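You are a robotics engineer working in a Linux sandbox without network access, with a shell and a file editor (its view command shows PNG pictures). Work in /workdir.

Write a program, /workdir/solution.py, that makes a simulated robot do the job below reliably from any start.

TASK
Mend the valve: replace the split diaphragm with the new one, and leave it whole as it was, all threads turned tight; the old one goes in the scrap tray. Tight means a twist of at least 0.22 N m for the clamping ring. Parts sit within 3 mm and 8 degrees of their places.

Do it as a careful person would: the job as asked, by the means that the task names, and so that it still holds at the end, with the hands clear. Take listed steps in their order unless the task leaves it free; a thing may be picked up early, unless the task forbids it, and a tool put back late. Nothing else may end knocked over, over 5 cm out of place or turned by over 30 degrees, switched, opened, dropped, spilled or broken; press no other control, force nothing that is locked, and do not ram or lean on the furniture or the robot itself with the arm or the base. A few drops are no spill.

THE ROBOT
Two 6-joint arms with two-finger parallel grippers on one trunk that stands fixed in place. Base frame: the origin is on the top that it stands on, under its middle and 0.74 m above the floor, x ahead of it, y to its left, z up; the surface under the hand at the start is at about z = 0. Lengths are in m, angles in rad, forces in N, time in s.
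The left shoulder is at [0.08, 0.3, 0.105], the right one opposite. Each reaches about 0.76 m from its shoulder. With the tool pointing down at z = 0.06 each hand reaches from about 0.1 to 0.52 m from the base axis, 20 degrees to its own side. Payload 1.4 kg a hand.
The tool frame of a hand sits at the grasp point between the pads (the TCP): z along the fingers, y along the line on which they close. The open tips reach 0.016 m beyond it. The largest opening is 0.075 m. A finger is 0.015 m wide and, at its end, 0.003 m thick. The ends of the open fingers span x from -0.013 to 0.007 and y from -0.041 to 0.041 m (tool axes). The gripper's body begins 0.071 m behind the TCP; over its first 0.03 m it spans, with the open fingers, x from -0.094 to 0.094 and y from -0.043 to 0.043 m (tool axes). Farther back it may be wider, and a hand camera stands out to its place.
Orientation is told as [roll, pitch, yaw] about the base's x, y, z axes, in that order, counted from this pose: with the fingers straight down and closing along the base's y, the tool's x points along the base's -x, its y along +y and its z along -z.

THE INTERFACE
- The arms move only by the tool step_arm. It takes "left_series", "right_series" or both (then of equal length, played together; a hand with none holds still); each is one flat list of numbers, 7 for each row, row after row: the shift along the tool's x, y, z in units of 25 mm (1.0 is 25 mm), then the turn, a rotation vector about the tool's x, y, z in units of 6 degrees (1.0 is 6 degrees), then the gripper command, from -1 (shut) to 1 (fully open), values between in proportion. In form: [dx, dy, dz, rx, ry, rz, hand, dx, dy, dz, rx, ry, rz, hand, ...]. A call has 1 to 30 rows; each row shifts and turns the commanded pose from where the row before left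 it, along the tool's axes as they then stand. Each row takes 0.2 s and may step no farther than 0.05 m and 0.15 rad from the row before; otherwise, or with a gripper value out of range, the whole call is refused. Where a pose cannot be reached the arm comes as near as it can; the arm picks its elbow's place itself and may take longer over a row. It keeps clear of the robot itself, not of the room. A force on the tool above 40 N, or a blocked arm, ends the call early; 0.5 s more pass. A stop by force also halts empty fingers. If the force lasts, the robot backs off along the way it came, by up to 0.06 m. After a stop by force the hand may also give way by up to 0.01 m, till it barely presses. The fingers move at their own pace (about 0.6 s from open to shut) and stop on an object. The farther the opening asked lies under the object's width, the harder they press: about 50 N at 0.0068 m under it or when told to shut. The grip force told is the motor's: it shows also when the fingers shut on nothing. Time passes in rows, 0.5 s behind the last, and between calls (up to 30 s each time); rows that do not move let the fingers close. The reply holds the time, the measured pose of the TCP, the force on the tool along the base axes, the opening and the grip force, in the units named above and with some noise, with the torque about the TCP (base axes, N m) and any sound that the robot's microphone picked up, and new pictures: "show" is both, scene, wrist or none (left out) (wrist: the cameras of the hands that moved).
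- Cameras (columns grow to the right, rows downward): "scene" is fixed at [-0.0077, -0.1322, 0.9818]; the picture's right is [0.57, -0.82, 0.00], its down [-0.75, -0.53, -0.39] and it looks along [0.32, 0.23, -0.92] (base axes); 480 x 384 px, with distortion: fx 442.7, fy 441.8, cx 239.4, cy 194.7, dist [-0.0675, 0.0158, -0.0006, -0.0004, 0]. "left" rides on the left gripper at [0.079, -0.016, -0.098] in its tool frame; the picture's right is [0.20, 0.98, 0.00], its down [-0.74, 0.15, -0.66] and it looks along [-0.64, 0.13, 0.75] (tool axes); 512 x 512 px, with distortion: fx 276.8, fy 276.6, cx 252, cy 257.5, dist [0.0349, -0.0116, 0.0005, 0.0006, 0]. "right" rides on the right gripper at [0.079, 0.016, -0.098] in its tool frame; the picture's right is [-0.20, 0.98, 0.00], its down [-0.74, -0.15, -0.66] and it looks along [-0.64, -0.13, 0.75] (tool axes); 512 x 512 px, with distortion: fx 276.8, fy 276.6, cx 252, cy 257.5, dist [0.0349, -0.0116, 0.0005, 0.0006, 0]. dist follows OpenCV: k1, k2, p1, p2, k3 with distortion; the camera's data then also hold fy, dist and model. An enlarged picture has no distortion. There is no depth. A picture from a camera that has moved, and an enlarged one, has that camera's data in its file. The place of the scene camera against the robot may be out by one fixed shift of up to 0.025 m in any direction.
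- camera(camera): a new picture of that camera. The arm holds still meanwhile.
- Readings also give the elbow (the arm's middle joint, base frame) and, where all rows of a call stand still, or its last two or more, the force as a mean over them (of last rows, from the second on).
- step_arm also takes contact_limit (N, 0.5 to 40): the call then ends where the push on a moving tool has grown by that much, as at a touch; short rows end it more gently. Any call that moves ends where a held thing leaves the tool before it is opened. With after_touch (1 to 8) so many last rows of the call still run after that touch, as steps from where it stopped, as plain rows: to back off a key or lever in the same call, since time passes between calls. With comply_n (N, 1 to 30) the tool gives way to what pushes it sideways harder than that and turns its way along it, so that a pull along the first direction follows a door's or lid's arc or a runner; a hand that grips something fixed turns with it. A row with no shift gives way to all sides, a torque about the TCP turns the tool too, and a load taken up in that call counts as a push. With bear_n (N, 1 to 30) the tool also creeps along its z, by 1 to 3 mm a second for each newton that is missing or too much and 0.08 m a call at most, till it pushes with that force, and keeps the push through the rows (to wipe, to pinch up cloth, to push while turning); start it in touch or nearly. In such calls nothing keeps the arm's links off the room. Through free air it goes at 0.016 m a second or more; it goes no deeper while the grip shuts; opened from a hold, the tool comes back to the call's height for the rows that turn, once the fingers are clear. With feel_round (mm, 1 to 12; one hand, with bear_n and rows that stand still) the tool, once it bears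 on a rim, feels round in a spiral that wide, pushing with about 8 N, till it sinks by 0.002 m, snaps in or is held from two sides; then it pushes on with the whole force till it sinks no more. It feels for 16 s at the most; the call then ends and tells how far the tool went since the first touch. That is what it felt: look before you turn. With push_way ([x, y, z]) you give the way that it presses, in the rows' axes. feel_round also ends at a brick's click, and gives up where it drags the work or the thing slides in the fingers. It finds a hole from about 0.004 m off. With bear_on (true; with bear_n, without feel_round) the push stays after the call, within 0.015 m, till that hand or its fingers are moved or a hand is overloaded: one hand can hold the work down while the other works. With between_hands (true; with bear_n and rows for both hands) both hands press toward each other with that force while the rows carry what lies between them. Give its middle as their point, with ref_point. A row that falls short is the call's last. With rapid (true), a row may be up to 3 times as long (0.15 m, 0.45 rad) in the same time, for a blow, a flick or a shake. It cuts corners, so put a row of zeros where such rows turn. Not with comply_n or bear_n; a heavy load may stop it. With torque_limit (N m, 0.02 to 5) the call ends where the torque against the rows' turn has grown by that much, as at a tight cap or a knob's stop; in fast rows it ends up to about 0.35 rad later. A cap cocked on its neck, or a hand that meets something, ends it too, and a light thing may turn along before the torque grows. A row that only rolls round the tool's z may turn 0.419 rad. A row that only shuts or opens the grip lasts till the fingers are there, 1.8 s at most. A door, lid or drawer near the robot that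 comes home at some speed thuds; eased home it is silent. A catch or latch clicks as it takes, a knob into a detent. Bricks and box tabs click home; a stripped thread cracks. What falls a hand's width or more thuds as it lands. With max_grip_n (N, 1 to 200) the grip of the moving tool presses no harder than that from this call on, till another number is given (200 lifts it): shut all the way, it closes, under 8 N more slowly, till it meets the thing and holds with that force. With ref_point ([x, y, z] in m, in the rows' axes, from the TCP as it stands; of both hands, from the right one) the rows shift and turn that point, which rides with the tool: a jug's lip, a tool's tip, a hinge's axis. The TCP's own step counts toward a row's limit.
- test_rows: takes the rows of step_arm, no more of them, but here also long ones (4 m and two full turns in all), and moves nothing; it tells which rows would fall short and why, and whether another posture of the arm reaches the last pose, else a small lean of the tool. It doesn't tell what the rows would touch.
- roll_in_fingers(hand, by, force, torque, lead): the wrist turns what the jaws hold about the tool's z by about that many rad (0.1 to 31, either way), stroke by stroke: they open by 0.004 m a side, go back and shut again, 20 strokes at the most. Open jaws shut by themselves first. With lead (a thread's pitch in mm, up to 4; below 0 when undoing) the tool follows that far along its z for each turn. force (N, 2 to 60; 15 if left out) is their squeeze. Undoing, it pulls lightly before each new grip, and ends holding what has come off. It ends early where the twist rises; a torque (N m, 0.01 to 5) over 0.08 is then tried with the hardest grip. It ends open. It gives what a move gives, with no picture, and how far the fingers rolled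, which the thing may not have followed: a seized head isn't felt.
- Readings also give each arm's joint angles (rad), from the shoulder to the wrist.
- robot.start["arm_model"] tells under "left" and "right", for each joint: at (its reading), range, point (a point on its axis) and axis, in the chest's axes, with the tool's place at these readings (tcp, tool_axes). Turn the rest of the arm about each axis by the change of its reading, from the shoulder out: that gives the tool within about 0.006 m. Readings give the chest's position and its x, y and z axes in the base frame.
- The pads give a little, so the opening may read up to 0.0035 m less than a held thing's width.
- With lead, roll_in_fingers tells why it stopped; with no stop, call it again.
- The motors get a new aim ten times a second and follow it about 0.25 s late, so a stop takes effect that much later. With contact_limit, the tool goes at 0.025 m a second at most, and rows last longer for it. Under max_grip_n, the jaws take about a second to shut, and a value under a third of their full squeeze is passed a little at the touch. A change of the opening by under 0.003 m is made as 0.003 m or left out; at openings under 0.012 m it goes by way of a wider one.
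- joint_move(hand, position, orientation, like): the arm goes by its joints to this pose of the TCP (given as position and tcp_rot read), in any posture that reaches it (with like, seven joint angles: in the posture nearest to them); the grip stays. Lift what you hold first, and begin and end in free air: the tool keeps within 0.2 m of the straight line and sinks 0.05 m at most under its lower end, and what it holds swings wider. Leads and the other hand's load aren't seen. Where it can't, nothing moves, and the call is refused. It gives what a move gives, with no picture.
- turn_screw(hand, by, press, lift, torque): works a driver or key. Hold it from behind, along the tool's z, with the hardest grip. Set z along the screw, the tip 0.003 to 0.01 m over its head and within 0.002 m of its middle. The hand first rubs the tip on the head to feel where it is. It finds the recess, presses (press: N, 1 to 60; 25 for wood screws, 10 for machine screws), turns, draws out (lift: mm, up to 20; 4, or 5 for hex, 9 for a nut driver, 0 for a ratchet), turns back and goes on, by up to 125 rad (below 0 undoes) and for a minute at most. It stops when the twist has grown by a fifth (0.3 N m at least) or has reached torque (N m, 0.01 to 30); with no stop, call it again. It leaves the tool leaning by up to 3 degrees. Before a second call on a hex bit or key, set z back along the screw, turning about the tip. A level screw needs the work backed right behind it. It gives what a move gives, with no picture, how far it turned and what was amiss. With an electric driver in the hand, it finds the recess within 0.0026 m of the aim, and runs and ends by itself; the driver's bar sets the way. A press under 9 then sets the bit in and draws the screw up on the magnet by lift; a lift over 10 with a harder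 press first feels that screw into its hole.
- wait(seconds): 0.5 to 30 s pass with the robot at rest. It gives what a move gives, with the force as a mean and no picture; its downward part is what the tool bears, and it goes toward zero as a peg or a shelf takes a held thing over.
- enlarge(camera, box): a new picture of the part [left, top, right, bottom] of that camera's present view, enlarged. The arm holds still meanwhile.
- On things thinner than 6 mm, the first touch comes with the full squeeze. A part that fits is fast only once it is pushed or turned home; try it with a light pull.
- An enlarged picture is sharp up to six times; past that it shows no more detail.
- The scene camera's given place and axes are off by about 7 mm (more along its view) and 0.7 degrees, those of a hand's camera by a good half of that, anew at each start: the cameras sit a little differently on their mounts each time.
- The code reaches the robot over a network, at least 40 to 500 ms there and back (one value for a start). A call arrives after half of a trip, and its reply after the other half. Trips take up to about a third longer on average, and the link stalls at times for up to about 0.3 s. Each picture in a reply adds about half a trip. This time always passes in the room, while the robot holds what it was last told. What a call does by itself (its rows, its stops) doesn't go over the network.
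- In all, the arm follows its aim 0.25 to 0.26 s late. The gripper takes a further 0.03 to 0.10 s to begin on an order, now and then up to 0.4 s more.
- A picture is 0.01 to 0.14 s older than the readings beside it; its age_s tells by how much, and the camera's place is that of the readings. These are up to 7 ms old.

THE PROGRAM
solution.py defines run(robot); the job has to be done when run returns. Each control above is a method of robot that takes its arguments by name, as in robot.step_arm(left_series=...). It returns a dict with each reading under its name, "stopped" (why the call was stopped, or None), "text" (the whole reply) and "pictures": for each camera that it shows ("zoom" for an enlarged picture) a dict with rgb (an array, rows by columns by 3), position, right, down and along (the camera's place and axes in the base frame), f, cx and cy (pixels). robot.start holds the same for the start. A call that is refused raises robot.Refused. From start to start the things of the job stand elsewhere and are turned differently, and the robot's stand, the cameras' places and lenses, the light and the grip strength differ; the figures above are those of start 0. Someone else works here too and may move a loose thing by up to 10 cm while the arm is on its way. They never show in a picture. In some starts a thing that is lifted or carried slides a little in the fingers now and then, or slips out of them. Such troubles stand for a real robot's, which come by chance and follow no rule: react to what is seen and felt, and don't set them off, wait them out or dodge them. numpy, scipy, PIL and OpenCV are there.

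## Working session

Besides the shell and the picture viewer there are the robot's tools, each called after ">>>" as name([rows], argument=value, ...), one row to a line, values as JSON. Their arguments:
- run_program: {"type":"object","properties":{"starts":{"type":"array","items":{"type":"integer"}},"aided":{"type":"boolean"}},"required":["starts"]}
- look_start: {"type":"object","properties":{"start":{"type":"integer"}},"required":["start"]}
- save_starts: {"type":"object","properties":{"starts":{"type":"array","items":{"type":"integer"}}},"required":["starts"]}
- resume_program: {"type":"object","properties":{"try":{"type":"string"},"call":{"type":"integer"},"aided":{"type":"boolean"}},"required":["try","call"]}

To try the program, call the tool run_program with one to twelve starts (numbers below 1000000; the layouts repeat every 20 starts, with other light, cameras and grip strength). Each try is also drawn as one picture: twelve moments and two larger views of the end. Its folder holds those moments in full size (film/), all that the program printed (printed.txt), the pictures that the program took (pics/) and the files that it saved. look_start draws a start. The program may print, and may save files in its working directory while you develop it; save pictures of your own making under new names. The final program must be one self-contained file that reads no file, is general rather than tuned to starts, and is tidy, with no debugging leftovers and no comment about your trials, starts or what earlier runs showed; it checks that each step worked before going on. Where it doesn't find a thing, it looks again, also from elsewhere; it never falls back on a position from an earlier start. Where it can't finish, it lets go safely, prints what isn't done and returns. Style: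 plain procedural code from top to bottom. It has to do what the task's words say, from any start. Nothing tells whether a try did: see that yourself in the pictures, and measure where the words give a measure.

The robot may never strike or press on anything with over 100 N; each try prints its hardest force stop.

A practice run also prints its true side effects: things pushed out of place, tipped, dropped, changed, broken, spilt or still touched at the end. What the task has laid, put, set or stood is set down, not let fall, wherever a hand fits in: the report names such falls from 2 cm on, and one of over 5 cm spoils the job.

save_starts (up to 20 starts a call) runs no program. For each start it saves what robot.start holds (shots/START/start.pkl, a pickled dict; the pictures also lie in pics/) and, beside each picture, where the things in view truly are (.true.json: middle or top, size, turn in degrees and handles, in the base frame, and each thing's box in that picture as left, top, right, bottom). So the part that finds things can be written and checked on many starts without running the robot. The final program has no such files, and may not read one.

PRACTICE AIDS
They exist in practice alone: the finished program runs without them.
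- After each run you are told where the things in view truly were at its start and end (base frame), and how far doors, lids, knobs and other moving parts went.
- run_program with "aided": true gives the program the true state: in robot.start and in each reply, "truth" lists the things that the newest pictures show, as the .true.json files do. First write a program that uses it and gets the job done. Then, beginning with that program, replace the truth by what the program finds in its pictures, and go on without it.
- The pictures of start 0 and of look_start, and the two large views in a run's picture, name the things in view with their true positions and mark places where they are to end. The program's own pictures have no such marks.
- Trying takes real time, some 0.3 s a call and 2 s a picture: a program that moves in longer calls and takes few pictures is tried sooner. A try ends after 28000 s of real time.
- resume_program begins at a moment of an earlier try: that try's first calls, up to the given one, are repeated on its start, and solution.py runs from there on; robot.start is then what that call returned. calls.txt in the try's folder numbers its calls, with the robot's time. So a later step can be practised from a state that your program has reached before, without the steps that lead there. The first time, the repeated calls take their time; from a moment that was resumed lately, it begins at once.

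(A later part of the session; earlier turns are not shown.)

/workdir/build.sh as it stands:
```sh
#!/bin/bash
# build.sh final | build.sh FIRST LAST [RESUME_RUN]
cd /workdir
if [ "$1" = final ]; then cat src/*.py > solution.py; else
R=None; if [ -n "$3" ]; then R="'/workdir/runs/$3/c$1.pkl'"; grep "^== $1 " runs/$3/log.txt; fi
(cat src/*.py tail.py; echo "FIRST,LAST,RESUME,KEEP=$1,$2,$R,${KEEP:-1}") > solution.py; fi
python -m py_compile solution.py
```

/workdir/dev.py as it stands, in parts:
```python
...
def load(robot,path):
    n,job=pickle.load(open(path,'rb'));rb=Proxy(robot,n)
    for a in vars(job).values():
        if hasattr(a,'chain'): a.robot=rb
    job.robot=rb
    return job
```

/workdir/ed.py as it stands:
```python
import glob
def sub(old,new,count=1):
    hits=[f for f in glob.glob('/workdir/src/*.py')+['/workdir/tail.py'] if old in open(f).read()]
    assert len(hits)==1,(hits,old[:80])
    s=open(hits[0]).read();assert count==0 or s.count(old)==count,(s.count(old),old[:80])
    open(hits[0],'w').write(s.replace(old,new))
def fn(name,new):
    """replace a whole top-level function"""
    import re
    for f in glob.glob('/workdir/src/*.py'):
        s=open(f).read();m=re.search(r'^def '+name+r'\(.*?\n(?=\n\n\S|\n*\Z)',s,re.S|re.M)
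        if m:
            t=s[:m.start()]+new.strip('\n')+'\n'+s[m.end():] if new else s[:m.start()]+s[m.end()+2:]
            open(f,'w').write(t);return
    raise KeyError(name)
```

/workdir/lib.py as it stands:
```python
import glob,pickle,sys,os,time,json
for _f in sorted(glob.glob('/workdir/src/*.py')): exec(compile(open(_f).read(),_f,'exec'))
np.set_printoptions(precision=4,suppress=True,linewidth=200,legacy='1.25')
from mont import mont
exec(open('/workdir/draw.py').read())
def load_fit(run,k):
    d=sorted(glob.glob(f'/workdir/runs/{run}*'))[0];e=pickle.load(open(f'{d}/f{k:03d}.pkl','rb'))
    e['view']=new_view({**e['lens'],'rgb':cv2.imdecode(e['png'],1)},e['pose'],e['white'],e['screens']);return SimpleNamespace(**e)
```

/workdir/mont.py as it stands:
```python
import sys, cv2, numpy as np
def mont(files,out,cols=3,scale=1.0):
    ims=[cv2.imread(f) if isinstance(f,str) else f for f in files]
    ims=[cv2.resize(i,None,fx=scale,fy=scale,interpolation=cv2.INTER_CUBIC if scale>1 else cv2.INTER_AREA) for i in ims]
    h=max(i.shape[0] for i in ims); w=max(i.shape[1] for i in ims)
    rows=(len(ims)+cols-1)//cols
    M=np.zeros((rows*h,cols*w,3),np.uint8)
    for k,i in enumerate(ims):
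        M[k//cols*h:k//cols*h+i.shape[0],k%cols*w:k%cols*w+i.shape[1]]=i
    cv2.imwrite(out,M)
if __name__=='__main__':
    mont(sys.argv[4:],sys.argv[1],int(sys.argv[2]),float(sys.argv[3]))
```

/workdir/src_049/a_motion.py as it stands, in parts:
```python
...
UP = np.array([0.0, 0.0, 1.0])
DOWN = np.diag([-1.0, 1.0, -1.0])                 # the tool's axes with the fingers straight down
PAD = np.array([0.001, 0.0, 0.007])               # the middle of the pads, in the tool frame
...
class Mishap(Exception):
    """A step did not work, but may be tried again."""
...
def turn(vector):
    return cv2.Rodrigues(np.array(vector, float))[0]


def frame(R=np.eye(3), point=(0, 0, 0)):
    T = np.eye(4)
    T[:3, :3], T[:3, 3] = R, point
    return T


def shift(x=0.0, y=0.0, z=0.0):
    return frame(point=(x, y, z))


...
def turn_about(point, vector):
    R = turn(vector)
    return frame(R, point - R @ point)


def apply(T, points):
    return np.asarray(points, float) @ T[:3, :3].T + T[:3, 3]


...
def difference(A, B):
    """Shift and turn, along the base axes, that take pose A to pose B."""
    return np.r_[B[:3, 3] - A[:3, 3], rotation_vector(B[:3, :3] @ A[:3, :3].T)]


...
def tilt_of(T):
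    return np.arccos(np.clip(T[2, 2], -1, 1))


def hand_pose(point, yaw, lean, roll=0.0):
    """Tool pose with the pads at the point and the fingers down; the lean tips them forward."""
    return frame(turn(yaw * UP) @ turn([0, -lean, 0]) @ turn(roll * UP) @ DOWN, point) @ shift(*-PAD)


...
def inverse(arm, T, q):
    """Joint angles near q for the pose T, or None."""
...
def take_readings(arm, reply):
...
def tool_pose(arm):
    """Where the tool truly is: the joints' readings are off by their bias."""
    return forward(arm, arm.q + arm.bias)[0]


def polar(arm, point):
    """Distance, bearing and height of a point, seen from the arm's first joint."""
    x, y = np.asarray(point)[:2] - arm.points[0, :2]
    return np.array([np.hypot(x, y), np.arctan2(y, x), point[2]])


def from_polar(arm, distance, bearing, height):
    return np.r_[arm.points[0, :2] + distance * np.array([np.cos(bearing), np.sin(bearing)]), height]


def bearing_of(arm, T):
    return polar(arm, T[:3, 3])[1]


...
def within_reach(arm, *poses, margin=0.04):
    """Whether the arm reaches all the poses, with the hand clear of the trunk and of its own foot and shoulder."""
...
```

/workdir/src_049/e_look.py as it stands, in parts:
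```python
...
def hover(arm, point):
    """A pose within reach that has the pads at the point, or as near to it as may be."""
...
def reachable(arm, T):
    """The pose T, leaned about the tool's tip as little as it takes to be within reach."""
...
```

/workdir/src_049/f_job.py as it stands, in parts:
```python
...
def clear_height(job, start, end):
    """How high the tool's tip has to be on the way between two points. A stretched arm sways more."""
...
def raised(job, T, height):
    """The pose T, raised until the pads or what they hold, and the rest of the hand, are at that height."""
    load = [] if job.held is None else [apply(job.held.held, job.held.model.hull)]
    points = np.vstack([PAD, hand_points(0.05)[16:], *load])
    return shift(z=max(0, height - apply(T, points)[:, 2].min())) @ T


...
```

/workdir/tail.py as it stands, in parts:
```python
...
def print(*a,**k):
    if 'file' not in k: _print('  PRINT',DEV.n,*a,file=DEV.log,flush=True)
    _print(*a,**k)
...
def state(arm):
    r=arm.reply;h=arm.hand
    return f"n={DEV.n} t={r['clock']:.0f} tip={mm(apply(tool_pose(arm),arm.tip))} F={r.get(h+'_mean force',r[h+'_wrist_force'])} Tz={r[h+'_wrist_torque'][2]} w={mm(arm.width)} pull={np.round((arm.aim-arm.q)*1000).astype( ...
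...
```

View /workdir/v/s206.png

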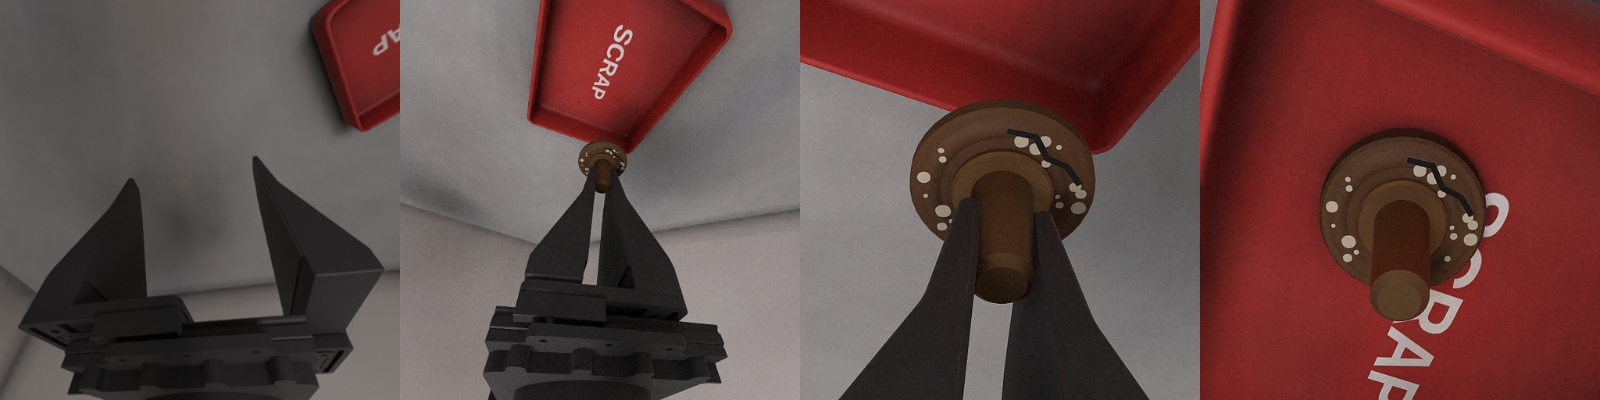

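>>> run_program(starts=[212,213,214,215,216,217,218,219,320,326,329,331])

```text
start 212: the program ran to its end; ended at 1084 s after 556 calls; force stops 0; side effects: none; picture: runs/051_start212/film.png
truly, at the start (base frame, m): returned valve body middle [0.23, 0.05, 0.024], turned -71.0 degrees; new diaphragm middle [0.366, 0.34, 0.019], turned -29.0 degrees; solenoid coil middle [0.234, 0.051, 0.077], turned -71.0 degrees; clamping ring middle [0.23, 0.05, 0.049], turned -71.0 degrees; coil cap middle [0.23, 0.05, 0.104], turned -71.0 degrees; scrap tray top [0.308, -0.209, 0.004], turned -102.0 degrees; valve repair tray middle [0.37, 0.362, 0.006], turned -82.0 degrees; scrap tray middle [0.308, -0.209, 0.014], turned -102.0 degrees; solenoid valve leaflet middle [0.588, -0.032, 0.133], turned -90.0 degrees
truly, at the end (base frame, m): returned valve body middle [0.23, 0.05, 0.024], turned -71.0 degrees; solenoid coil middle [0.233, 0.051, 0.077], turned -70.0 degrees; clamping ring middle [0.23, 0.05, 0.049], turned -51.0 degrees; coil cap middle [0.23, 0.05, 0.104], turned -71.0 degrees; split diaphragm middle [0.301, -0.19, 0.018], turned -80.0 degrees; scrap tray top [0.308, -0.211, 0.004], turned -102.0 degrees; valve repair tray middle [0.37, 0.362, 0.006], turned -82.0 degrees; scrap tray middle [0.308, -0.211, 0.014], turned -102.0 degrees
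The ring was turned tight with 0.34 N m.
The valve is mended.

start 213: the program ran to its end; ended at 1191 s after 566 calls; force stops 0; side effects: none; picture: runs/051_start213/film.png
truly, at the start (base frame, m): returned valve body middle [0.177, 0.068, 0.024], turned -38.0 degrees; new diaphragm middle [0.295, 0.333, 0.019], turned -117.0 degrees; solenoid coil middle [0.179, 0.071, 0.077], turned -38.0 degrees; clamping ring middle [0.177, 0.068, 0.049], turned -38.0 degrees; coil cap middle [0.177, 0.068, 0.104], turned -38.0 degrees; scrap tray top [0.31, -0.133, 0.004], turned -109.0 degrees; solenoid valve leaflet middle [0.522, 0.205, 0.133], turned -89.0 degrees; valve repair tray middle [0.295, 0.361, 0.006], turned -91.0 degrees; scrap tray middle [0.31, -0.133, 0.014], turned -109.0 degrees
truly, at the end (base frame, m): returned valve body middle [0.177, 0.068, 0.024], turned -38.0 degrees; solenoid coil middle [0.179, 0.072, 0.077], turned -37.0 degrees; clamping ring middle [0.177, 0.068, 0.049], turned -14.0 degrees; coil cap middle [0.177, 0.069, 0.104], turned -37.0 degrees; split diaphragm middle [0.308, -0.106, 0.018], turned -34.0 degrees; scrap tray top [0.31, -0.133, 0.004], turned -109.0 degrees; valve repair tray middle [0.295, 0.361, 0.006], turned -91.0 degrees; solenoid valve leaflet middle [0.522, 0.205, 0.133], turned -89.0 degrees; scrap tray middle [0.31, -0.133, 0.014], turned -109.0 degrees
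The ring was turned tight with 0.34 N m.
The valve is mended.

start 214: the program ran to its end; ended at 1213 s after 642 calls; force stops 0; side effects: none; picture: runs/051_start214/film.png
truly, at the start (base frame, m): returned valve body middle [0.341, 0.096, 0.024], turned -85.0 degrees; new diaphragm middle [0.24, 0.358, 0.019], turned 149.0 degrees; solenoid coil middle [0.344, 0.096, 0.077], turned -85.0 degrees; clamping ring middle [0.341, 0.096, 0.049], turned -85.0 degrees; coil cap middle [0.341, 0.096, 0.104], turned -85.0 degrees; scrap tray top [0.272, -0.145, 0.004], turned -102.0 degrees; valve repair tray middle [0.253, 0.367, 0.006], turned -99.0 degrees; scrap tray middle [0.272, -0.145, 0.014], turned -102.0 degrees; solenoid valve leaflet middle [0.536, 0.0, 0.133], turned -89.0 degrees
truly, at the end (base frame, m): returned valve body middle [0.341, 0.096, 0.024], turned -85.0 degrees; solenoid coil middle [0.344, 0.096, 0.077], turned -87.0 degrees; clamping ring middle [0.341, 0.096, 0.049], turned -49.0 degrees; coil cap middle [0.34, 0.096, 0.104], turned -65.0 degrees; split diaphragm middle [0.264, -0.122, 0.018], turned -116.0 degrees; scrap tray top [0.272, -0.145, 0.004], turned -102.0 degrees; valve repair tray middle [0.253, 0.367, 0.006], turned -99.0 degrees; scrap tray middle [0.272, -0.145, 0.014], turned -102.0 degrees; solenoid valve leaflet middle [0.536, 0.0, 0.133], turned -89.0 degrees
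Trying to take the cap off: stopped in row 6 (left hand): the held thing left the tool; the commanded pose is now the measured one
The ring was turned tight with 0.39 N m.
The valve is mended.

start 215: the program ran to its end; ended at 1162 s after 595 calls; force stops 0; side effects: none; picture: runs/051_start215/film.png
truly, at the start (base frame, m): returned valve body middle [0.316, 0.151, 0.024], turned -137.0 degrees; new diaphragm middle [0.276, 0.41, 0.019], turned 140.0 degrees; solenoid coil middle [0.318, 0.149, 0.077], turned -137.0 degrees; clamping ring middle [0.316, 0.151, 0.049], turned -137.0 degrees; coil cap middle [0.316, 0.151, 0.104], turned -137.0 degrees; scrap tray top [0.321, -0.087, 0.004], turned -108.0 degrees; valve repair tray middle [0.283, 0.451, 0.006], turned -87.0 degrees; solenoid valve leaflet middle [0.548, 0.108, 0.133], turned -95.0 degrees; scrap tray middle [0.321, -0.087, 0.014], turned -108.0 degrees
truly, at the end (base frame, m): returned valve body middle [0.316, 0.151, 0.024], turned -137.0 degrees; solenoid coil middle [0.317, 0.149, 0.077], turned -138.0 degrees; clamping ring middle [0.316, 0.151, 0.049], turned -114.0 degrees; coil cap middle [0.315, 0.152, 0.104], turned -136.0 degrees; split diaphragm middle [0.315, -0.059, 0.018], turned -160.0 degrees; scrap tray top [0.321, -0.087, 0.004], turned -108.0 degrees; valve repair tray middle [0.283, 0.451, 0.006], turned -87.0 degrees; solenoid valve leaflet middle [0.548, 0.108, 0.133], turned -95.0 degrees; scrap tray middle [0.321, -0.087, 0.014], turned -108.0 degrees
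The ring was turned tight with 0.37 N m.
The valve is mended.

start 216: the program ran to its end; ended at 1416 s after 654 calls; force stops 0; side effects: none; picture: runs/051_start216/film.png
truly, at the start (base frame, m): returned valve body middle [0.402, 0.082, 0.024], turned -55.0 degrees; new diaphragm middle [0.258, 0.244, 0.019], turned -92.0 degrees; solenoid coil middle [0.405, 0.084, 0.077], turned -55.0 degrees; clamping ring middle [0.402, 0.082, 0.049], turned -55.0 degrees; coil cap middle [0.402, 0.082, 0.104], turned -55.0 degrees; scrap tray top [0.299, -0.141, 0.004], turned -118.0 degrees; valve repair tray middle [0.32, 0.323, 0.006], turned -92.0 degrees; scrap tray middle [0.299, -0.141, 0.014], turned -118.0 degrees; solenoid valve leaflet middle [0.622, 0.027, 0.133], turned -91.0 degrees
truly, at the end (base frame, m): returned valve body middle [0.402, 0.082, 0.024], turned -55.0 degrees; solenoid coil middle [0.404, 0.083, 0.077], turned -53.0 degrees; clamping ring middle [0.402, 0.082, 0.049], turned 126.0 degrees; coil cap middle [0.401, 0.081, 0.104], turned -55.0 degrees; split diaphragm middle [0.301, -0.116, 0.018], turned -82.0 degrees; scrap tray top [0.299, -0.141, 0.004], turned -118.0 degrees; valve repair tray middle [0.32, 0.323, 0.006], turned -92.0 degrees; scrap tray middle [0.299, -0.141, 0.014], turned -118.0 degrees; solenoid valve leaflet middle [0.622, 0.027, 0.133], turned -91.0 degrees
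The ring was turned tight with 0.36 N m.
The valve is mended.

start 217: the program ran to its end; ended at 1177 s after 542 calls; force stops 0; side effects: none; picture: runs/051_start217/film.png
truly, at the start (base frame, m): returned valve body middle [0.303, 0.153, 0.024], turned -41.0 degrees; new diaphragm middle [0.301, 0.459, 0.019], turned 143.0 degrees; solenoid coil middle [0.306, 0.155, 0.077], turned -41.0 degrees; clamping ring middle [0.303, 0.153, 0.049], turned -41.0 degrees; coil cap middle [0.303, 0.153, 0.104], turned -41.0 degrees; scrap tray top [0.331, -0.108, 0.004], turned -119.0 degrees; valve repair tray middle [0.328, 0.465, 0.006], turned -81.0 degrees; scrap tray middle [0.331, -0.108, 0.014], turned -119.0 degrees; solenoid valve leaflet middle [0.596, 0.143, 0.133], turned -96.0 degrees
truly, at the end (base frame, m): returned valve body middle [0.303, 0.153, 0.024], turned -41.0 degrees; solenoid coil middle [0.305, 0.156, 0.077], turned -40.0 degrees; clamping ring middle [0.303, 0.153, 0.049], turned -21.0 degrees; coil cap middle [0.303, 0.153, 0.104], turned -43.0 degrees; split diaphragm middle [0.333, -0.081, 0.018], turned -64.0 degrees; scrap tray top [0.331, -0.108, 0.004], turned -119.0 degrees; valve repair tray middle [0.328, 0.465, 0.006], turned -81.0 degrees; solenoid valve leaflet middle [0.596, 0.143, 0.133], turned -96.0 degrees; scrap tray middle [0.331, -0.108, 0.014], turned -119.0 degrees
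The ring was turned tight with 0.34 N m.
The valve is mended.

start 218: the program ran to its end; ended at 1125 s after 590 calls; force stops 0; side effects: none; picture: runs/051_start218/film.png
truly, at the start (base frame, m): returned valve body middle [0.275, 0.189, 0.024], turned -73.0 degrees; solenoid coil middle [0.279, 0.19, 0.077], turned -73.0 degrees; clamping ring middle [0.275, 0.189, 0.049], turned -73.0 degrees; coil cap middle [0.275, 0.189, 0.104], turned -73.0 degrees; scrap tray top [0.205, -0.057, 0.004], turned -114.0 degrees; solenoid valve leaflet middle [0.526, 0.219, 0.133], turned -89.0 degrees; valve repair tray middle [0.211, 0.483, 0.006], turned -95.0 degrees; scrap tray middle [0.205, -0.057, 0.014], turned -114.0 degrees
truly, at the end (base frame, m): returned valve body middle [0.275, 0.189, 0.024], turned -73.0 degrees; solenoid coil middle [0.278, 0.19, 0.077], turned -73.0 degrees; clamping ring middle [0.275, 0.189, 0.049], turned -69.0 degrees; coil cap middle [0.275, 0.189, 0.104], turned -74.0 degrees; split diaphragm middle [0.209, -0.073, 0.018], turned -114.0 degrees; scrap tray top [0.205, -0.057, 0.004], turned -114.0 degrees; solenoid valve leaflet middle [0.526, 0.219, 0.133], turned -89.0 degrees; valve repair tray middle [0.211, 0.483, 0.006], turned -95.0 degrees; scrap tray middle [0.205, -0.057, 0.014], turned -114.0 degrees
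The ring was turned tight with 0.37 N m.
The valve is mended.

start 219: the program ran to its end; ended at 1172 s after 604 calls; force stops 0; side effects: none; picture: runs/051_start219/film.png
truly, at the start (base frame, m): returned valve body middle [0.348, 0.1, 0.024], turned -125.0 degrees; new diaphragm middle [0.337, 0.347, 0.019], turned 140.0 degrees; solenoid coil middle [0.351, 0.098, 0.077], turned -125.0 degrees; clamping ring middle [0.348, 0.1, 0.049], turned -125.0 degrees; coil cap middle [0.348, 0.1, 0.104], turned -125.0 degrees; scrap tray top [0.332, -0.122, 0.004], turned -124.0 degrees; valve repair tray middle [0.309, 0.382, 0.006], turned -79.0 degrees; solenoid valve leaflet middle [0.564, 0.168, 0.133], turned -92.0 degrees; scrap tray middle [0.332, -0.122, 0.014], turned -124.0 degrees
truly, at the end (base frame, m): returned valve body middle [0.348, 0.1, 0.024], turned -125.0 degrees; solenoid coil middle [0.351, 0.098, 0.077], turned -121.0 degrees; clamping ring middle [0.348, 0.1, 0.049], turned -103.0 degrees; coil cap middle [0.348, 0.1, 0.104], turned -126.0 degrees; split diaphragm middle [0.337, -0.102, 0.018], turned -147.0 degrees; scrap tray top [0.332, -0.122, 0.004], turned -124.0 degrees; valve repair tray middle [0.309, 0.382, 0.006], turned -79.0 degrees; solenoid valve leaflet middle [0.564, 0.168, 0.133], turned -92.0 degrees; scrap tray middle [0.332, -0.122, 0.014], turned -124.0 degrees
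The ring was turned tight with 0.36 N m.
The valve is mended.

start 320: the program ran to its end; ended at 268 s after 135 calls; force stops 0; side effects: none; picture: runs/051_start320/film.png
truly, at the start (base frame, m): returned valve body middle [0.198, 0.054, 0.024], turned -145.0 degrees; new diaphragm middle [0.281, 0.202, 0.019], turned 41.0 degrees; solenoid coil middle [0.2, 0.051, 0.077], turned -145.0 degrees; clamping ring middle [0.198, 0.054, 0.049], turned -145.0 degrees; coil cap middle [0.198, 0.054, 0.104], turned -145.0 degrees; scrap tray top [0.306, -0.139, 0.004], turned -61.0 degrees; valve repair tray middle [0.298, 0.293, 0.006], turned -94.0 degrees; scrap tray middle [0.306, -0.139, 0.014], turned -61.0 degrees; solenoid valve leaflet middle [0.603, 0.131, 0.133], turned -94.0 degrees
truly, at the end (base frame, m): returned valve body middle [0.198, 0.054, 0.024], turned -145.0 degrees; new diaphragm middle [0.281, 0.202, 0.019], turned 41.0 degrees; core tube middle [0.198, 0.054, 0.077], turned -145.0 degrees; solenoid coil middle [0.2, 0.051, 0.077], turned -145.0 degrees; clamping ring middle [0.198, 0.054, 0.049], turned -145.0 degrees; coil cap middle [0.248, 0.277, 0.018], turned 118.0 degrees; scrap tray top [0.306, -0.139, 0.004], turned -61.0 degrees; valve repair tray middle [0.298, 0.293, 0.006], turned -94.0 degrees; scrap tray middle [0.306, -0.139, 0.014], turned -61.0 degrees; solenoid valve leaflet middle [0.603, 0.131, 0.133], turned -94.0 degrees
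Trying to take the cap off: stopped in row 9 (left hand): the held thing left the tool; the commanded pose is now the measured one
Looking for the cap: it is not seen where it was
Trying to take the cap off: stopped in row 16 (left hand): the held thing left the tool; the commanded pose is now the measured one
Looking for the cap: it is not seen where it was
Trying to take the coil off: a pose is out of reach
Trying to take the coil off: a pose is out of reach
Trying to take the coil off: a pose is out of reach
Trying to take the coil off: a pose is out of reach
Trying to take the coil off: a pose is out of reach
Trying to take the coil off: a pose is out of reach
Trying to take the coil off: a pose is out of reach
Trying to take the coil off: a pose is out of reach
Trying to take the coil off: a pose is out of reach
Trying to take the coil off: a pose is out of reach
Stopped, because it went wrong too often. Not done: take the coil off; unscrew the ring; take the ring off; take the core tube off; put the split diaphragm in the scrap tray; put the new diaphragm in; put the core tube on; put the ring on; turn the ring tight; put the coil on; put the cap on; look the valve over.

start 326: the program ran to its end; ended at 1289 s after 595 calls; force stops 0; side effects: none; picture: runs/051_start326/film.png
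truly, at the start (base frame, m): returned valve body middle [0.274, 0.144, 0.024], turned -148.0 degrees; new diaphragm middle [0.307, 0.296, 0.019], turned -154.0 degrees; solenoid coil middle [0.276, 0.141, 0.077], turned -148.0 degrees; clamping ring middle [0.274, 0.144, 0.049], turned -148.0 degrees; coil cap middle [0.274, 0.144, 0.104], turned -148.0 degrees; solenoid valve leaflet middle [0.564, 0.286, 0.133], turned -88.0 degrees; valve repair tray middle [0.294, 0.393, 0.006], turned -76.0 degrees; scrap tray middle [0.358, -0.106, 0.014], turned -62.0 degrees
truly, at the end (base frame, m): returned valve body middle [0.274, 0.144, 0.024], turned -148.0 degrees; solenoid coil middle [0.275, 0.14, 0.077], turned -150.0 degrees; clamping ring middle [0.274, 0.144, 0.049], turned -124.0 degrees; coil cap middle [0.273, 0.143, 0.104], turned -148.0 degrees; split diaphragm middle [0.34, -0.096, 0.018], turned -167.0 degrees; scrap tray top [0.358, -0.106, 0.004], turned -62.0 degrees; valve repair tray middle [0.294, 0.393, 0.006], turned -76.0 degrees; solenoid valve leaflet middle [0.564, 0.286, 0.133], turned -88.0 degrees; scrap tray middle [0.358, -0.106, 0.014], turned -62.0 degrees
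The ring was turned tight with 0.33 N m.
The valve is mended.

start 329: the program ran to its end; ended at 1222 s after 607 calls; force stops 0; side effects: none; picture: runs/051_start329/film.png
truly, at the start (base frame, m): returned valve body middle [0.235, 0.01, 0.024], turned -48.0 degrees; new diaphragm middle [0.307, 0.174, 0.019], turned -63.0 degrees; solenoid coil middle [0.238, 0.013, 0.077], turned -48.0 degrees; clamping ring middle [0.235, 0.01, 0.049], turned -48.0 degrees; coil cap middle [0.235, 0.01, 0.104], turned -48.0 degrees; scrap tray top [0.256, -0.246, 0.004], turned -71.0 degrees; valve repair tray middle [0.299, 0.258, 0.006], turned -87.0 degrees; scrap tray middle [0.256, -0.246, 0.014], turned -71.0 degrees; solenoid valve leaflet middle [0.537, 0.123, 0.133], turned -88.0 degrees
truly, at the end (base frame, m): returned valve body middle [0.235, 0.01, 0.024], turned -49.0 degrees; solenoid coil middle [0.238, 0.013, 0.077], turned -48.0 degrees; clamping ring middle [0.235, 0.01, 0.049], turned -57.0 degrees; coil cap middle [0.235, 0.01, 0.104], turned -48.0 degrees; split diaphragm middle [0.239, -0.241, 0.018], turned -61.0 degrees; scrap tray top [0.257, -0.248, 0.004], turned -71.0 degrees; valve repair tray middle [0.299, 0.258, 0.006], turned -87.0 degrees; scrap tray middle [0.257, -0.248, 0.014], turned -71.0 degrees; solenoid valve leaflet middle [0.537, 0.123, 0.133], turned -88.0 degrees
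Looking for the ring: it is not seen where it was
The ring was turned tight with 0.41 N m.
The valve is mended.

start 331: the program ran to its end; ended at 1221 s after 598 calls; force stops 0; side effects: none; picture: runs/051_start331/film.png
truly, at the start (base frame, m): returned valve body middle [0.219, 0.066, 0.024], turned -133.0 degrees; new diaphragm middle [0.333, 0.329, 0.019], turned -8.0 degrees; solenoid coil middle [0.222, 0.064, 0.077], turned -133.0 degrees; clamping ring middle [0.219, 0.066, 0.049], turned -133.0 degrees; coil cap middle [0.219, 0.066, 0.104], turned -133.0 degrees; scrap tray top [0.297, -0.205, 0.004], turned -52.0 degrees; valve repair tray middle [0.353, 0.354, 0.006], turned -84.0 degrees; scrap tray middle [0.297, -0.205, 0.014], turned -52.0 degrees; solenoid valve leaflet middle [0.575, -0.014, 0.133], turned -91.0 degrees
truly, at the end (base frame, m): returned valve body middle [0.219, 0.066, 0.024], turned -133.0 degrees; new diaphragm middle [0.219, 0.067, 0.056], turned -69.0 degrees; core tube middle [0.219, 0.066, 0.077], turned -135.0 degrees; solenoid coil middle [0.221, 0.064, 0.077], turned -133.0 degrees; clamping ring middle [0.219, 0.066, 0.049], turned -113.0 degrees; coil cap middle [0.219, 0.066, 0.104], turned -132.0 degrees; split diaphragm middle [0.299, -0.188, 0.018], turned -142.0 degrees; scrap tray top [0.298, -0.207, 0.004], turned -52.0 degrees; valve repair tray middle [0.353, 0.354, 0.006], turned -84.0 degrees; scrap tray middle [0.298, -0.207, 0.014], turned -52.0 degrees; solenoid valve leaflet middle [0.575, -0.014, 0.133], turned -91.0 degrees
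Looking for the core tube: it is not seen where it was
The ring was turned tight with 0.41 N m.
The valve is mended.
```

View /workdir/runs/051_start320/film.png

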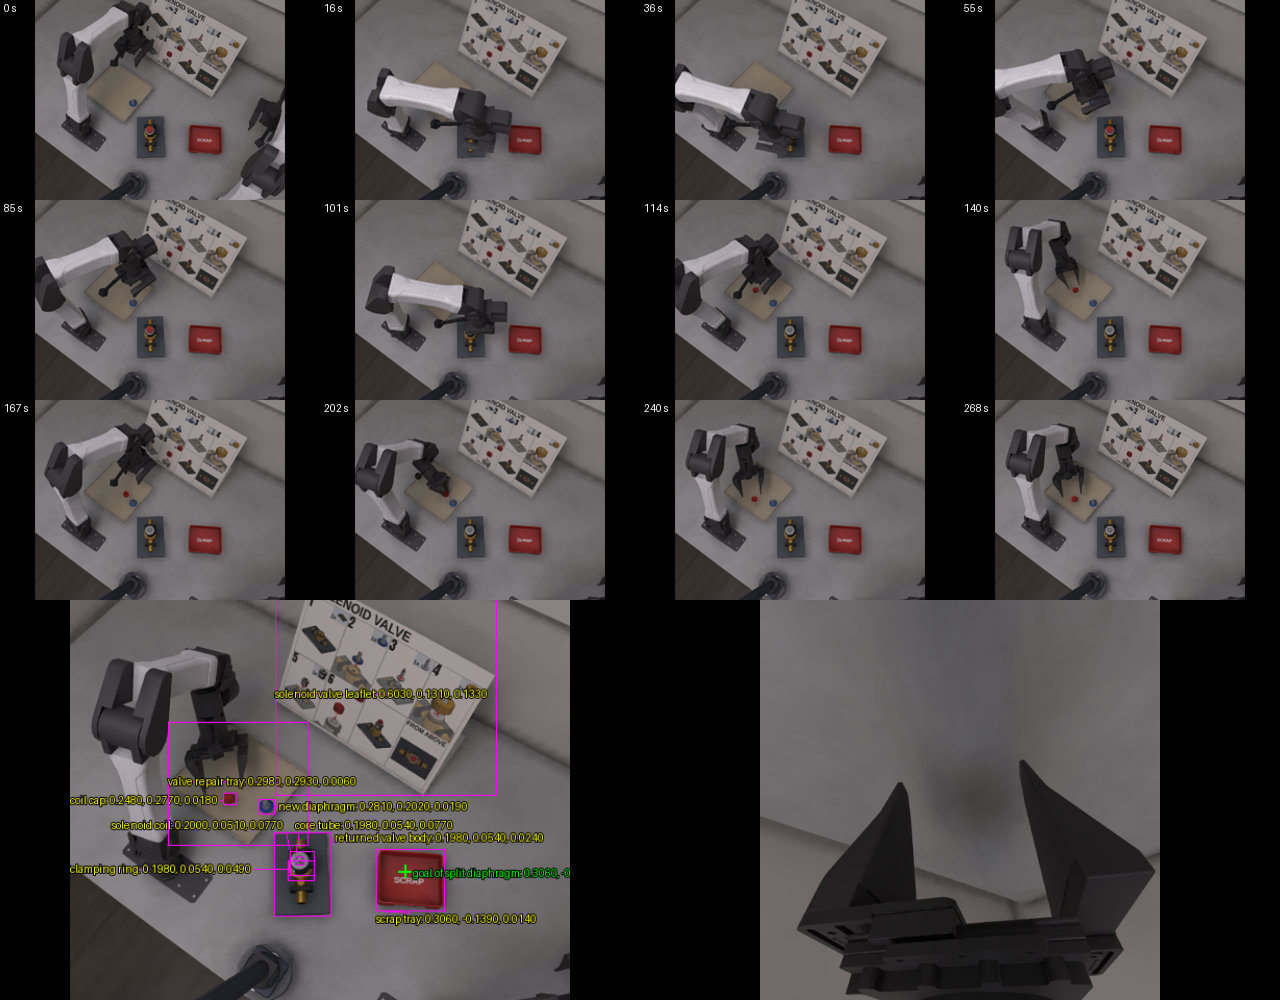

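```bash
cd /workdir && cp solution.py final_051.py && tail -60 runs/051_start320/calls.txt | tr '\n' ';'; ls runs/051_start320/pics | grep png | tail -20 | tr '\n' ' '; ./build.sh 0 7
```

```text
76 158.9 s step_arm;77 159.8 s joint_move;78 161.2 s step_arm;79 162.7 s step_arm;80 164.2 s step_arm;81 167.1 s step_arm;82 167.3 s enlarge;83 170.4 s step_arm;84 170.6 s camera;85 178.3 s enlarge;86 181.3 s step_arm;87 181.4 s enlarge;88 184.3 s step_arm;89 184.5 s enlarge;90 191.3 s step_arm;91 193.4 s step_arm;92 193.6 s enlarge;93 196.1 s step_arm;94 198.2 s step_arm;95 200.0 s step_arm;96 201.7 s step_arm;97 204.0 s step_arm;98 204.1 s enlarge;99 207.4 s step_arm;100 214.1 s step_arm;101 215.4 s step_arm;102 215.6 s camera;103 216.2 s enlarge;104 219.2 s step_arm;105 221.1 s step_arm;106 222.8 s step_arm;107 224.5 s step_arm;108 226.2 s step_arm;109 227.9 s step_arm;110 229.8 s step_arm;111 231.3 s step_arm;112 233.2 s step_arm;113 235.6 s step_arm;114 235.8 s enlarge;115 238.1 s step_arm;116 239.6 s step_arm;117 241.1 s step_arm;118 242.6 s step_arm;119 244.1 s step_arm;120 245.6 s step_arm;121 247.2 s step_arm;122 248.7 s step_arm;123 250.1 s step_arm;124 251.7 s step_arm;125 253.2 s step_arm;126 254.7 s step_arm;127 256.1 s step_arm;128 257.7 s step_arm;129 259.3 s step_arm;130 260.8 s step_arm;131 262.3 s step_arm;132 263.8 s step_arm;133 265.3 s step_arm;134 266.8 s step_arm;135 268.3 s step_arm;053_zoom.png 055_zoom.png 064_zoom.png 073_zoom.png 075_left.png 076_zoom.png 079_zoom.png 082_zoom.png 086_zoom.png 094_zoom.png 103_zoom.png 106_left.png 107_zoom.png 110_zoom.png 112_zoom.png 116_zoom.png 123_zoom.png 128_left.png 129_zoom.png 141_zoom.png 
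```

>>> run_program(starts=[320], aided=true)

```text
start 320: the program ran to its end; ended at 222 s after 117 calls; force stops 0; side effects: none; picture: runs/052_start320/film.png
truly, at the start (base frame, m): returned valve body middle [0.198, 0.054, 0.024], turned -145.0 degrees; new diaphragm middle [0.281, 0.202, 0.019], turned 41.0 degrees; solenoid coil middle [0.2, 0.051, 0.077], turned -145.0 degrees; clamping ring middle [0.198, 0.054, 0.049], turned -145.0 degrees; coil cap middle [0.198, 0.054, 0.104], turned -145.0 degrees; scrap tray top [0.306, -0.139, 0.004], turned -61.0 degrees; valve repair tray middle [0.298, 0.293, 0.006], turned -94.0 degrees; scrap tray middle [0.306, -0.139, 0.014], turned -61.0 degrees; solenoid valve leaflet middle [0.603, 0.131, 0.133], turned -94.0 degrees
truly, at the end (base frame, m): returned valve body middle [0.198, 0.054, 0.024], turned -145.0 degrees; new diaphragm middle [0.281, 0.202, 0.019], turned 41.0 degrees; core tube middle [0.198, 0.054, 0.077], turned -145.0 degrees; solenoid coil middle [0.359, 0.246, 0.024], turned -101.0 degrees; clamping ring middle [0.198, 0.054, 0.049], turned -145.0 degrees; coil cap middle [0.274, 0.288, 0.012], turned -24.0 degrees; scrap tray top [0.306, -0.139, 0.004], turned -61.0 degrees; valve repair tray middle [0.298, 0.293, 0.006], turned -94.0 degrees; solenoid valve leaflet middle [0.603, 0.131, 0.133], turned -94.0 degrees; scrap tray middle [0.306, -0.139, 0.014], turned -61.0 degrees
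Trying to take the cap off: stopped in row 11 (left hand): the held thing left the tool; the commanded pose is now the measured one
Looking for the cap: it is not seen where it was
calls 117 real 136
```

```bash
cd /workdir && (cat src/*.py; cat <<'E'

def run(robot):
    import pickle
    s=robot.start
    pickle.dump({k:v for k,v in s.items() if k!='pictures'},open('state.pkl','wb'))
    print({k:v for k,v in s.items() if k.startswith('left')}, list(s))
E
) > solution.py
```

```text
(no output)
```

>>> resume_program(try="051_start320", call=115)

```text
start 320: the program ran to its end; ended at 238 s after 0 calls; force stops 0; side effects: none; picture: runs/053_start320/film.png
truly, at the start (base frame, m): returned valve body middle [0.198, 0.054, 0.024], turned -145.0 degrees; new diaphragm middle [0.281, 0.202, 0.019], turned 41.0 degrees; solenoid coil middle [0.2, 0.051, 0.077], turned -145.0 degrees; clamping ring middle [0.198, 0.054, 0.049], turned -145.0 degrees; coil cap middle [0.198, 0.054, 0.104], turned -145.0 degrees; scrap tray top [0.306, -0.139, 0.004], turned -61.0 degrees; valve repair tray middle [0.298, 0.293, 0.006], turned -94.0 degrees; scrap tray middle [0.306, -0.139, 0.014], turned -61.0 degrees; solenoid valve leaflet middle [0.603, 0.131, 0.133], turned -94.0 degrees
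truly, at the end (base frame, m): returned valve body middle [0.198, 0.054, 0.024], turned -145.0 degrees; new diaphragm middle [0.281, 0.202, 0.019], turned 41.0 degrees; core tube middle [0.198, 0.054, 0.077], turned -145.0 degrees; solenoid coil middle [0.2, 0.051, 0.077], turned -145.0 degrees; clamping ring middle [0.198, 0.054, 0.049], turned -145.0 degrees; coil cap middle [0.248, 0.277, 0.018], turned 118.0 degrees; scrap tray top [0.306, -0.139, 0.004], turned -61.0 degrees; valve repair tray middle [0.298, 0.293, 0.006], turned -94.0 degrees; scrap tray middle [0.306, -0.139, 0.014], turned -61.0 degrees; solenoid valve leaflet middle [0.603, 0.131, 0.133], turned -94.0 degrees
{'left_position': [0.2568, 0.2815, 0.074], 'left_tcp_rot': [0.015, 0.689, 0.786], 'left_wrist_force': [0.7, 0.7, -0.1], 'left_mean force': [0.09, -0.02, 0.01], 'left_wrist_torque': [0.02, -0.02, -0.02], 'left_width': 0.0747, 'left_finger_force': 0.0, 'left_joint angles': [-0.258, 0.408, 0.0, 1.866, 1.492, 1.26, 0.421], 'left_elbow': [0.1812, 0.3321, 0.3469], "left joints allow a turn about the tool's z of": [1.571, -1.222]} ['stopped', 'text', 'clock', 'left_position', 'left_tcp_rot', 'left_wrist_force', 'left_mean force', 'left_wrist_torque', 'left_width', 'left_finger_force', 'left_joint angles', 'left_elbow', 'right_position', 'right_tcp_rot', 'right_wrist_force', 'right_mean force', 'right_wrist_torque', 'right_width', 'right_finger_force', 'right_joint angles', 'right_elbow', "left joints allow a turn about the tool's z of", 'chest position', 'chest axes', 'pictures', 'arm_model']
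```

```bash
cd /workdir && cat > /tmp/q.py <<'E'
from lib import *
s=pickle.load(open('/workdir/runs/053_start320/state.pkl','rb'))
n,k,job=pickle.load(open('/workdir/runs/052_start320/c7.pkl','rb'))
arm=job.arm; take_readings(arm,s); arm.bias=job.bias; job.held=None
job.stack=[job.old,job.tube,job.ring,job.coil]
now=tool_pose(arm); print(arm.q,arm.bias,polar(arm,apply(now,PAD)))
T=hover(arm, apply(job.valve,0.125*UP))
for tgt in (T,now):
  h=clear_height(job,apply(now,arm.tip),apply(tgt,arm.tip)); R=raised(job,now,h); print('height',h,R[2,3]-now[2,3])
  tip=apply(R,arm.tip);across = turn(polar(arm, tip)[1] * UP)[:, 1]
  for lean in (0,0.1,0.2,0.3,0.4,0.5,0.6,0.7,0.8):
    L=turn_about(tip,-lean*across)@R
    q=inverse(arm,L,np.r_[bearing_of(arm, L) * arm.axes[0, 2], arm.home[1:]])
    print(lean,within_reach(arm,L,margin=0.01),q-arm.bias)
E
./py /tmp/q.py
```

```text
[-0.2586  0.4095  1.8647  1.4924  1.2588  0.4205] [-0.     -0.0031  0.0114 -0.0428  0.0396 -0.0336] [ 0.1933 -0.0729  0.0597]
height 0.131 0.07839292097663392
0 False [-0.2586  0.3144  1.6677  1.7845  1.2588  0.4205]
0.1 False [-0.2714  0.2449  1.7071  1.7285  1.2372  0.3912]
0.2 False [-0.2862  0.174   1.7501  1.6715  1.2129  0.3612]
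0.3 False [-0.3032  0.1022  1.7962  1.6139  1.1858  0.3304]
0.4 False [-0.3228  0.0298  1.8451  1.5559  1.1555  0.2987]
0.5 True [-0.3451 -0.0429  1.8965  1.498   1.1216  0.266 ]
0.6 True [-0.3706 -0.1156  1.9499  1.4405  1.0837  0.2321]
0.7 True [-0.3994 -0.1878  2.005   1.3838  1.0413  0.1968]
0.8 True [-0.432  -0.259   2.0615  1.3283  0.9941  0.16  ]
height 0.055826211273705614 0.0032191322503395126
0 True [-0.2586  0.4041  1.8585  1.5041  1.2588  0.4205]
0.1 True [-0.2714  0.3272  1.9119  1.4414  1.2372  0.3912]
0.2 True [-0.2862  0.2496  1.9675  1.3785  1.2129  0.3612]
0.3 True [-0.3032  0.1718  2.0249  1.3157  1.1858  0.3304]
0.4 True [-0.3228  0.0939  2.0837  1.2532  1.1555  0.2987]
0.5 True [-0.3451  0.0163  2.1438  1.1915  1.1216  0.266 ]
0.6 True [-0.3706 -0.0606  2.2047  1.1307  1.0837  0.2321]
0.7 True [-0.3994 -0.1364  2.2662  1.0712  1.0413  0.1968]
0.8 False [-0.432  -0.2105  2.3281  1.0132  0.9941  0.16  ]
```

```bash
cd /workdir && cat > /tmp/q.py <<'E'
from lib import *
n,k,job=pickle.load(open('/workdir/runs/052_start320/c7.pkl','rb'))
arm=job.arm; arm.bias=job.bias; job.held=None; arm.tip=PAD
rng=np.random.default_rng(0)
need=[];bad=[]
while len(need)+len(bad)<1500:
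    d,b=rng.uniform(0.12,0.6),rng.uniform(-1.3,1.1)
    T=hand_pose(from_polar(arm,d,b,rng.uniform(0.012,0.05)),b+rng.choice([0,rng.uniform(-np.pi,np.pi)]),rng.uniform(-1,1))
    if not within_reach(arm,T,shift(z=0.04)@T): continue
    R=raised(job,T,rng.choice([0.07,0.11,0.136,0.151]))
    tip=apply(R,arm.tip);across = turn(polar(arm, tip)[1] * UP)[:, 1]
    for lean in sorted(np.arange(-12,13)*0.1,key=abs):
        if within_reach(arm,turn_about(tip,-lean*across)@R,margin=0.01): need.append(lean);break
    else: bad.append((d,b,tilt_of(T@frame(DOWN)),R[2,3]))
print(np.unique(np.round(need,1),return_counts=True)); print(len(bad)); print(np.round(bad,2)[:40])
E
./py /tmp/q.py
```

```text
(array([0. , 0.1, 0.2, 0.3, 0.4, 0.5, 0.6]), array([1170,  166,   87,   35,   18,   13,    1]))
10
[[ 0.21  0.37  0.99  0.16]
 [ 0.21  0.85  0.97  0.14]
 [ 0.18  0.76  0.88  0.15]
 [ 0.16 -1.12  0.89  0.18]
 [ 0.16 -0.52  0.51  0.16]
 [ 0.17  0.62  0.57  0.16]
 [ 0.17 -0.25  0.91  0.19]
 [ 0.18  0.6   0.93  0.18]
 [ 0.21  0.4   0.93  0.19]
 [ 0.18 -1.1   0.93  0.2 ]]
```

```bash
cd /workdir && cat > /tmp/e.py <<'E'
from ed import *
fn('reachable','''def reachable(arm, T):
    """The pose T, leaned about the tool's tip as little as it takes to be within reach, and if need be farther out."""
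    tip = apply(T, arm.tip)
    out, across, _ = turn(polar(arm, tip)[1] * UP).T
    for farther, lean in product((0, 0.02, 0.04, 0.06), sorted(np.arange(16, -17, -1) * 0.05, key=abs)):
        leaned = shift(*farther * out) @ turn_about(tip, -lean * across) @ T
        if within_reach(arm, leaned, margin=0.01):
            return leaned
    raise Mishap("a pose is out of reach")
''')
E
./py /tmp/e.py && python lint.py && grep -n "reachable(" src/*.py && cat > /tmp/q.py <<'E'
from lib import *
n,k,job=pickle.load(open('/workdir/runs/052_start320/c7.pkl','rb'))
arm=job.arm; arm.bias=job.bias; job.held=None; arm.tip=PAD
rng=np.random.default_rng(0)
need=[];bad=[];t0=time.time()
while len(need)+len(bad)<3000:
    d,b=rng.uniform(0.12,0.6),rng.uniform(-1.3,1.1)
    T=hand_pose(from_polar(arm,d,b,rng.uniform(0.012,0.05)),b+rng.choice([0,rng.uniform(-np.pi,np.pi)]),rng.uniform(-1,1))
    if not within_reach(arm,T,shift(z=0.04)@T): continue
    R=raised(job,T,rng.choice([0.07,0.11,0.136,0.151]))
    try:
        L=reachable(arm,R); need.append((norm(apply(L,PAD)-apply(R,PAD)),norm(difference(L,R)[3:])))
    except Mishap: bad.append((d,b,tilt_of(T@frame(DOWN)),R[2,3]))
need=np.round(need,2)
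print(np.unique(need[:,0],return_counts=True),np.unique(need[:,1],return_counts=True)); print(len(bad),time.time()-t0); print(np.round(bad,2)[:40])
E
./py /tmp/q.py
```

```text
unused []
lines 1698 longest 120 over 125: 0
src/e_look.py:114:def reachable(arm, T):
src/e_look.py:213:        move(arm, reachable(arm, T @ turn_about(PAD, -roll * UP)))
src/f_job.py:53:        move(arm, reachable(arm, raised(job, now, height)), speed=0.08)
src/f_job.py:56:    move(arm, reachable(arm, raised(job, T, height)), speed=0.2)
src/f_job.py:177:        move(arm, reachable(arm, shift(z=more) @ up), speed=0.04, free=False)
src/f_job.py:201:    move(arm, reachable(arm, raised(job, tool_pose(arm), top_of(part, part.pose) + 0.02)), speed=0.06)
src/f_job.py:254:        travel(job, reachable(arm, raised(job, T, 0.07)))
(array([0.  , 0.02, 0.04, 0.06]), array([2980,   11,    4,    2])) (array([0.  , 0.05, 0.1 , 0.15, 0.2 , 0.25, 0.3 , 0.35, 0.4 , 0.45, 0.5 , 0.55, 0.6 , 0.65, 0.7 , 0.75]), array([2338,  188,  155,  110,   73,   34,   26,   21,   13,   10,   13,    6,    5,    1,    3,    1]))
3 38.715309143066406
[[ 0.17 -0.25  0.91  0.19]
 [ 0.18  0.6   0.93  0.18]
 [ 0.16  0.98  0.83  0.18]]
```

```bash
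cd /workdir && cat > /tmp/e.py <<'E'
from ed import *
sub("product((0, 0.02, 0.04, 0.06), sorted(","product(np.arange(7) * 0.02, sorted(")
E
./py /tmp/e.py && python lint.py && ./py /tmp/q.py | tail -3; python - <<'E'
import glob,json,cv2,numpy as np
fs=sorted(glob.glob('/workdir/runs/050_start206/pics/*.png'))
print([f.split('/')[-1] for f in fs[-62:]])
ims=[]
for f in fs[-60:-18]:
    im=cv2.resize(cv2.imread(f),(260,260));cv2.putText(im,f.split('/')[-1][:-4],(3,14),0,0.5,(0,255,255),1);ims.append(im)
cv2.imwrite('/workdir/v/s206b.png',np.vstack([np.hstack(ims[i:i+7]) for i in range(0,42,7)]))
E
```

```text
unused []
lines 1698 longest 120 over 125: 0
(array([0.  , 0.02, 0.04, 0.06, 0.08, 0.1 , 0.12]), array([2980,   11,    4,    2,    1,    1,    1])) (array([0.  , 0.05, 0.1 , 0.15, 0.2 , 0.25, 0.3 , 0.35, 0.4 , 0.45, 0.5 , 0.55, 0.6 , 0.65, 0.7 , 0.75, 0.8 ]), array([2338,  188,  155,  110,   73,   34,   26,   21,   13,   10,   13,    6,    5,    1,    3,    3,    1]))
0 35.12342929840088
[]
['402_zoom.png', '405_zoom.png', '408_zoom.png', '413_zoom.png', '416_zoom.png', '417_zoom.png', '439_zoom.png', '440_zoom.png', '443_zoom.png', '445_zoom.png', '591_zoom.png', '592_zoom.png', '595_zoom.png', '597_zoom.png', '600_zoom.png', '612_zoom.png', '620_zoom.png', '622_zoom.png', '625_zoom.png', '635_zoom.png', '638_left.png', '639_zoom.png', '650_zoom.png', '653_zoom.png', '655_zoom.png', '658_zoom.png', '669_zoom.png', '672_left.png', '673_zoom.png', '675_left.png', '676_zoom.png', '687_zoom.png', '690_zoom.png', '692_zoom.png', '695_zoom.png', '705_zoom.png', '708_left.png', '709_zoom.png', '717_left.png', '718_zoom.png', '720_left.png', '721_zoom.png', '731_zoom.png', '734_zoom.png', '736_zoom.png', '739_zoom.png', '747_zoom.png', '750_zoom.png', '751_zoom.png', '765_zoom.png',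 '766_zoom.png', '769_zoom.png', '773_zoom.png', '782_zoom.png', '785_zoom.png', '786_zoom.png', '796_zoom.png', '797_zoom.png', '799_zoom.png', '800_zoom.png', '801_zoom.png', '802_zoom.png']
```

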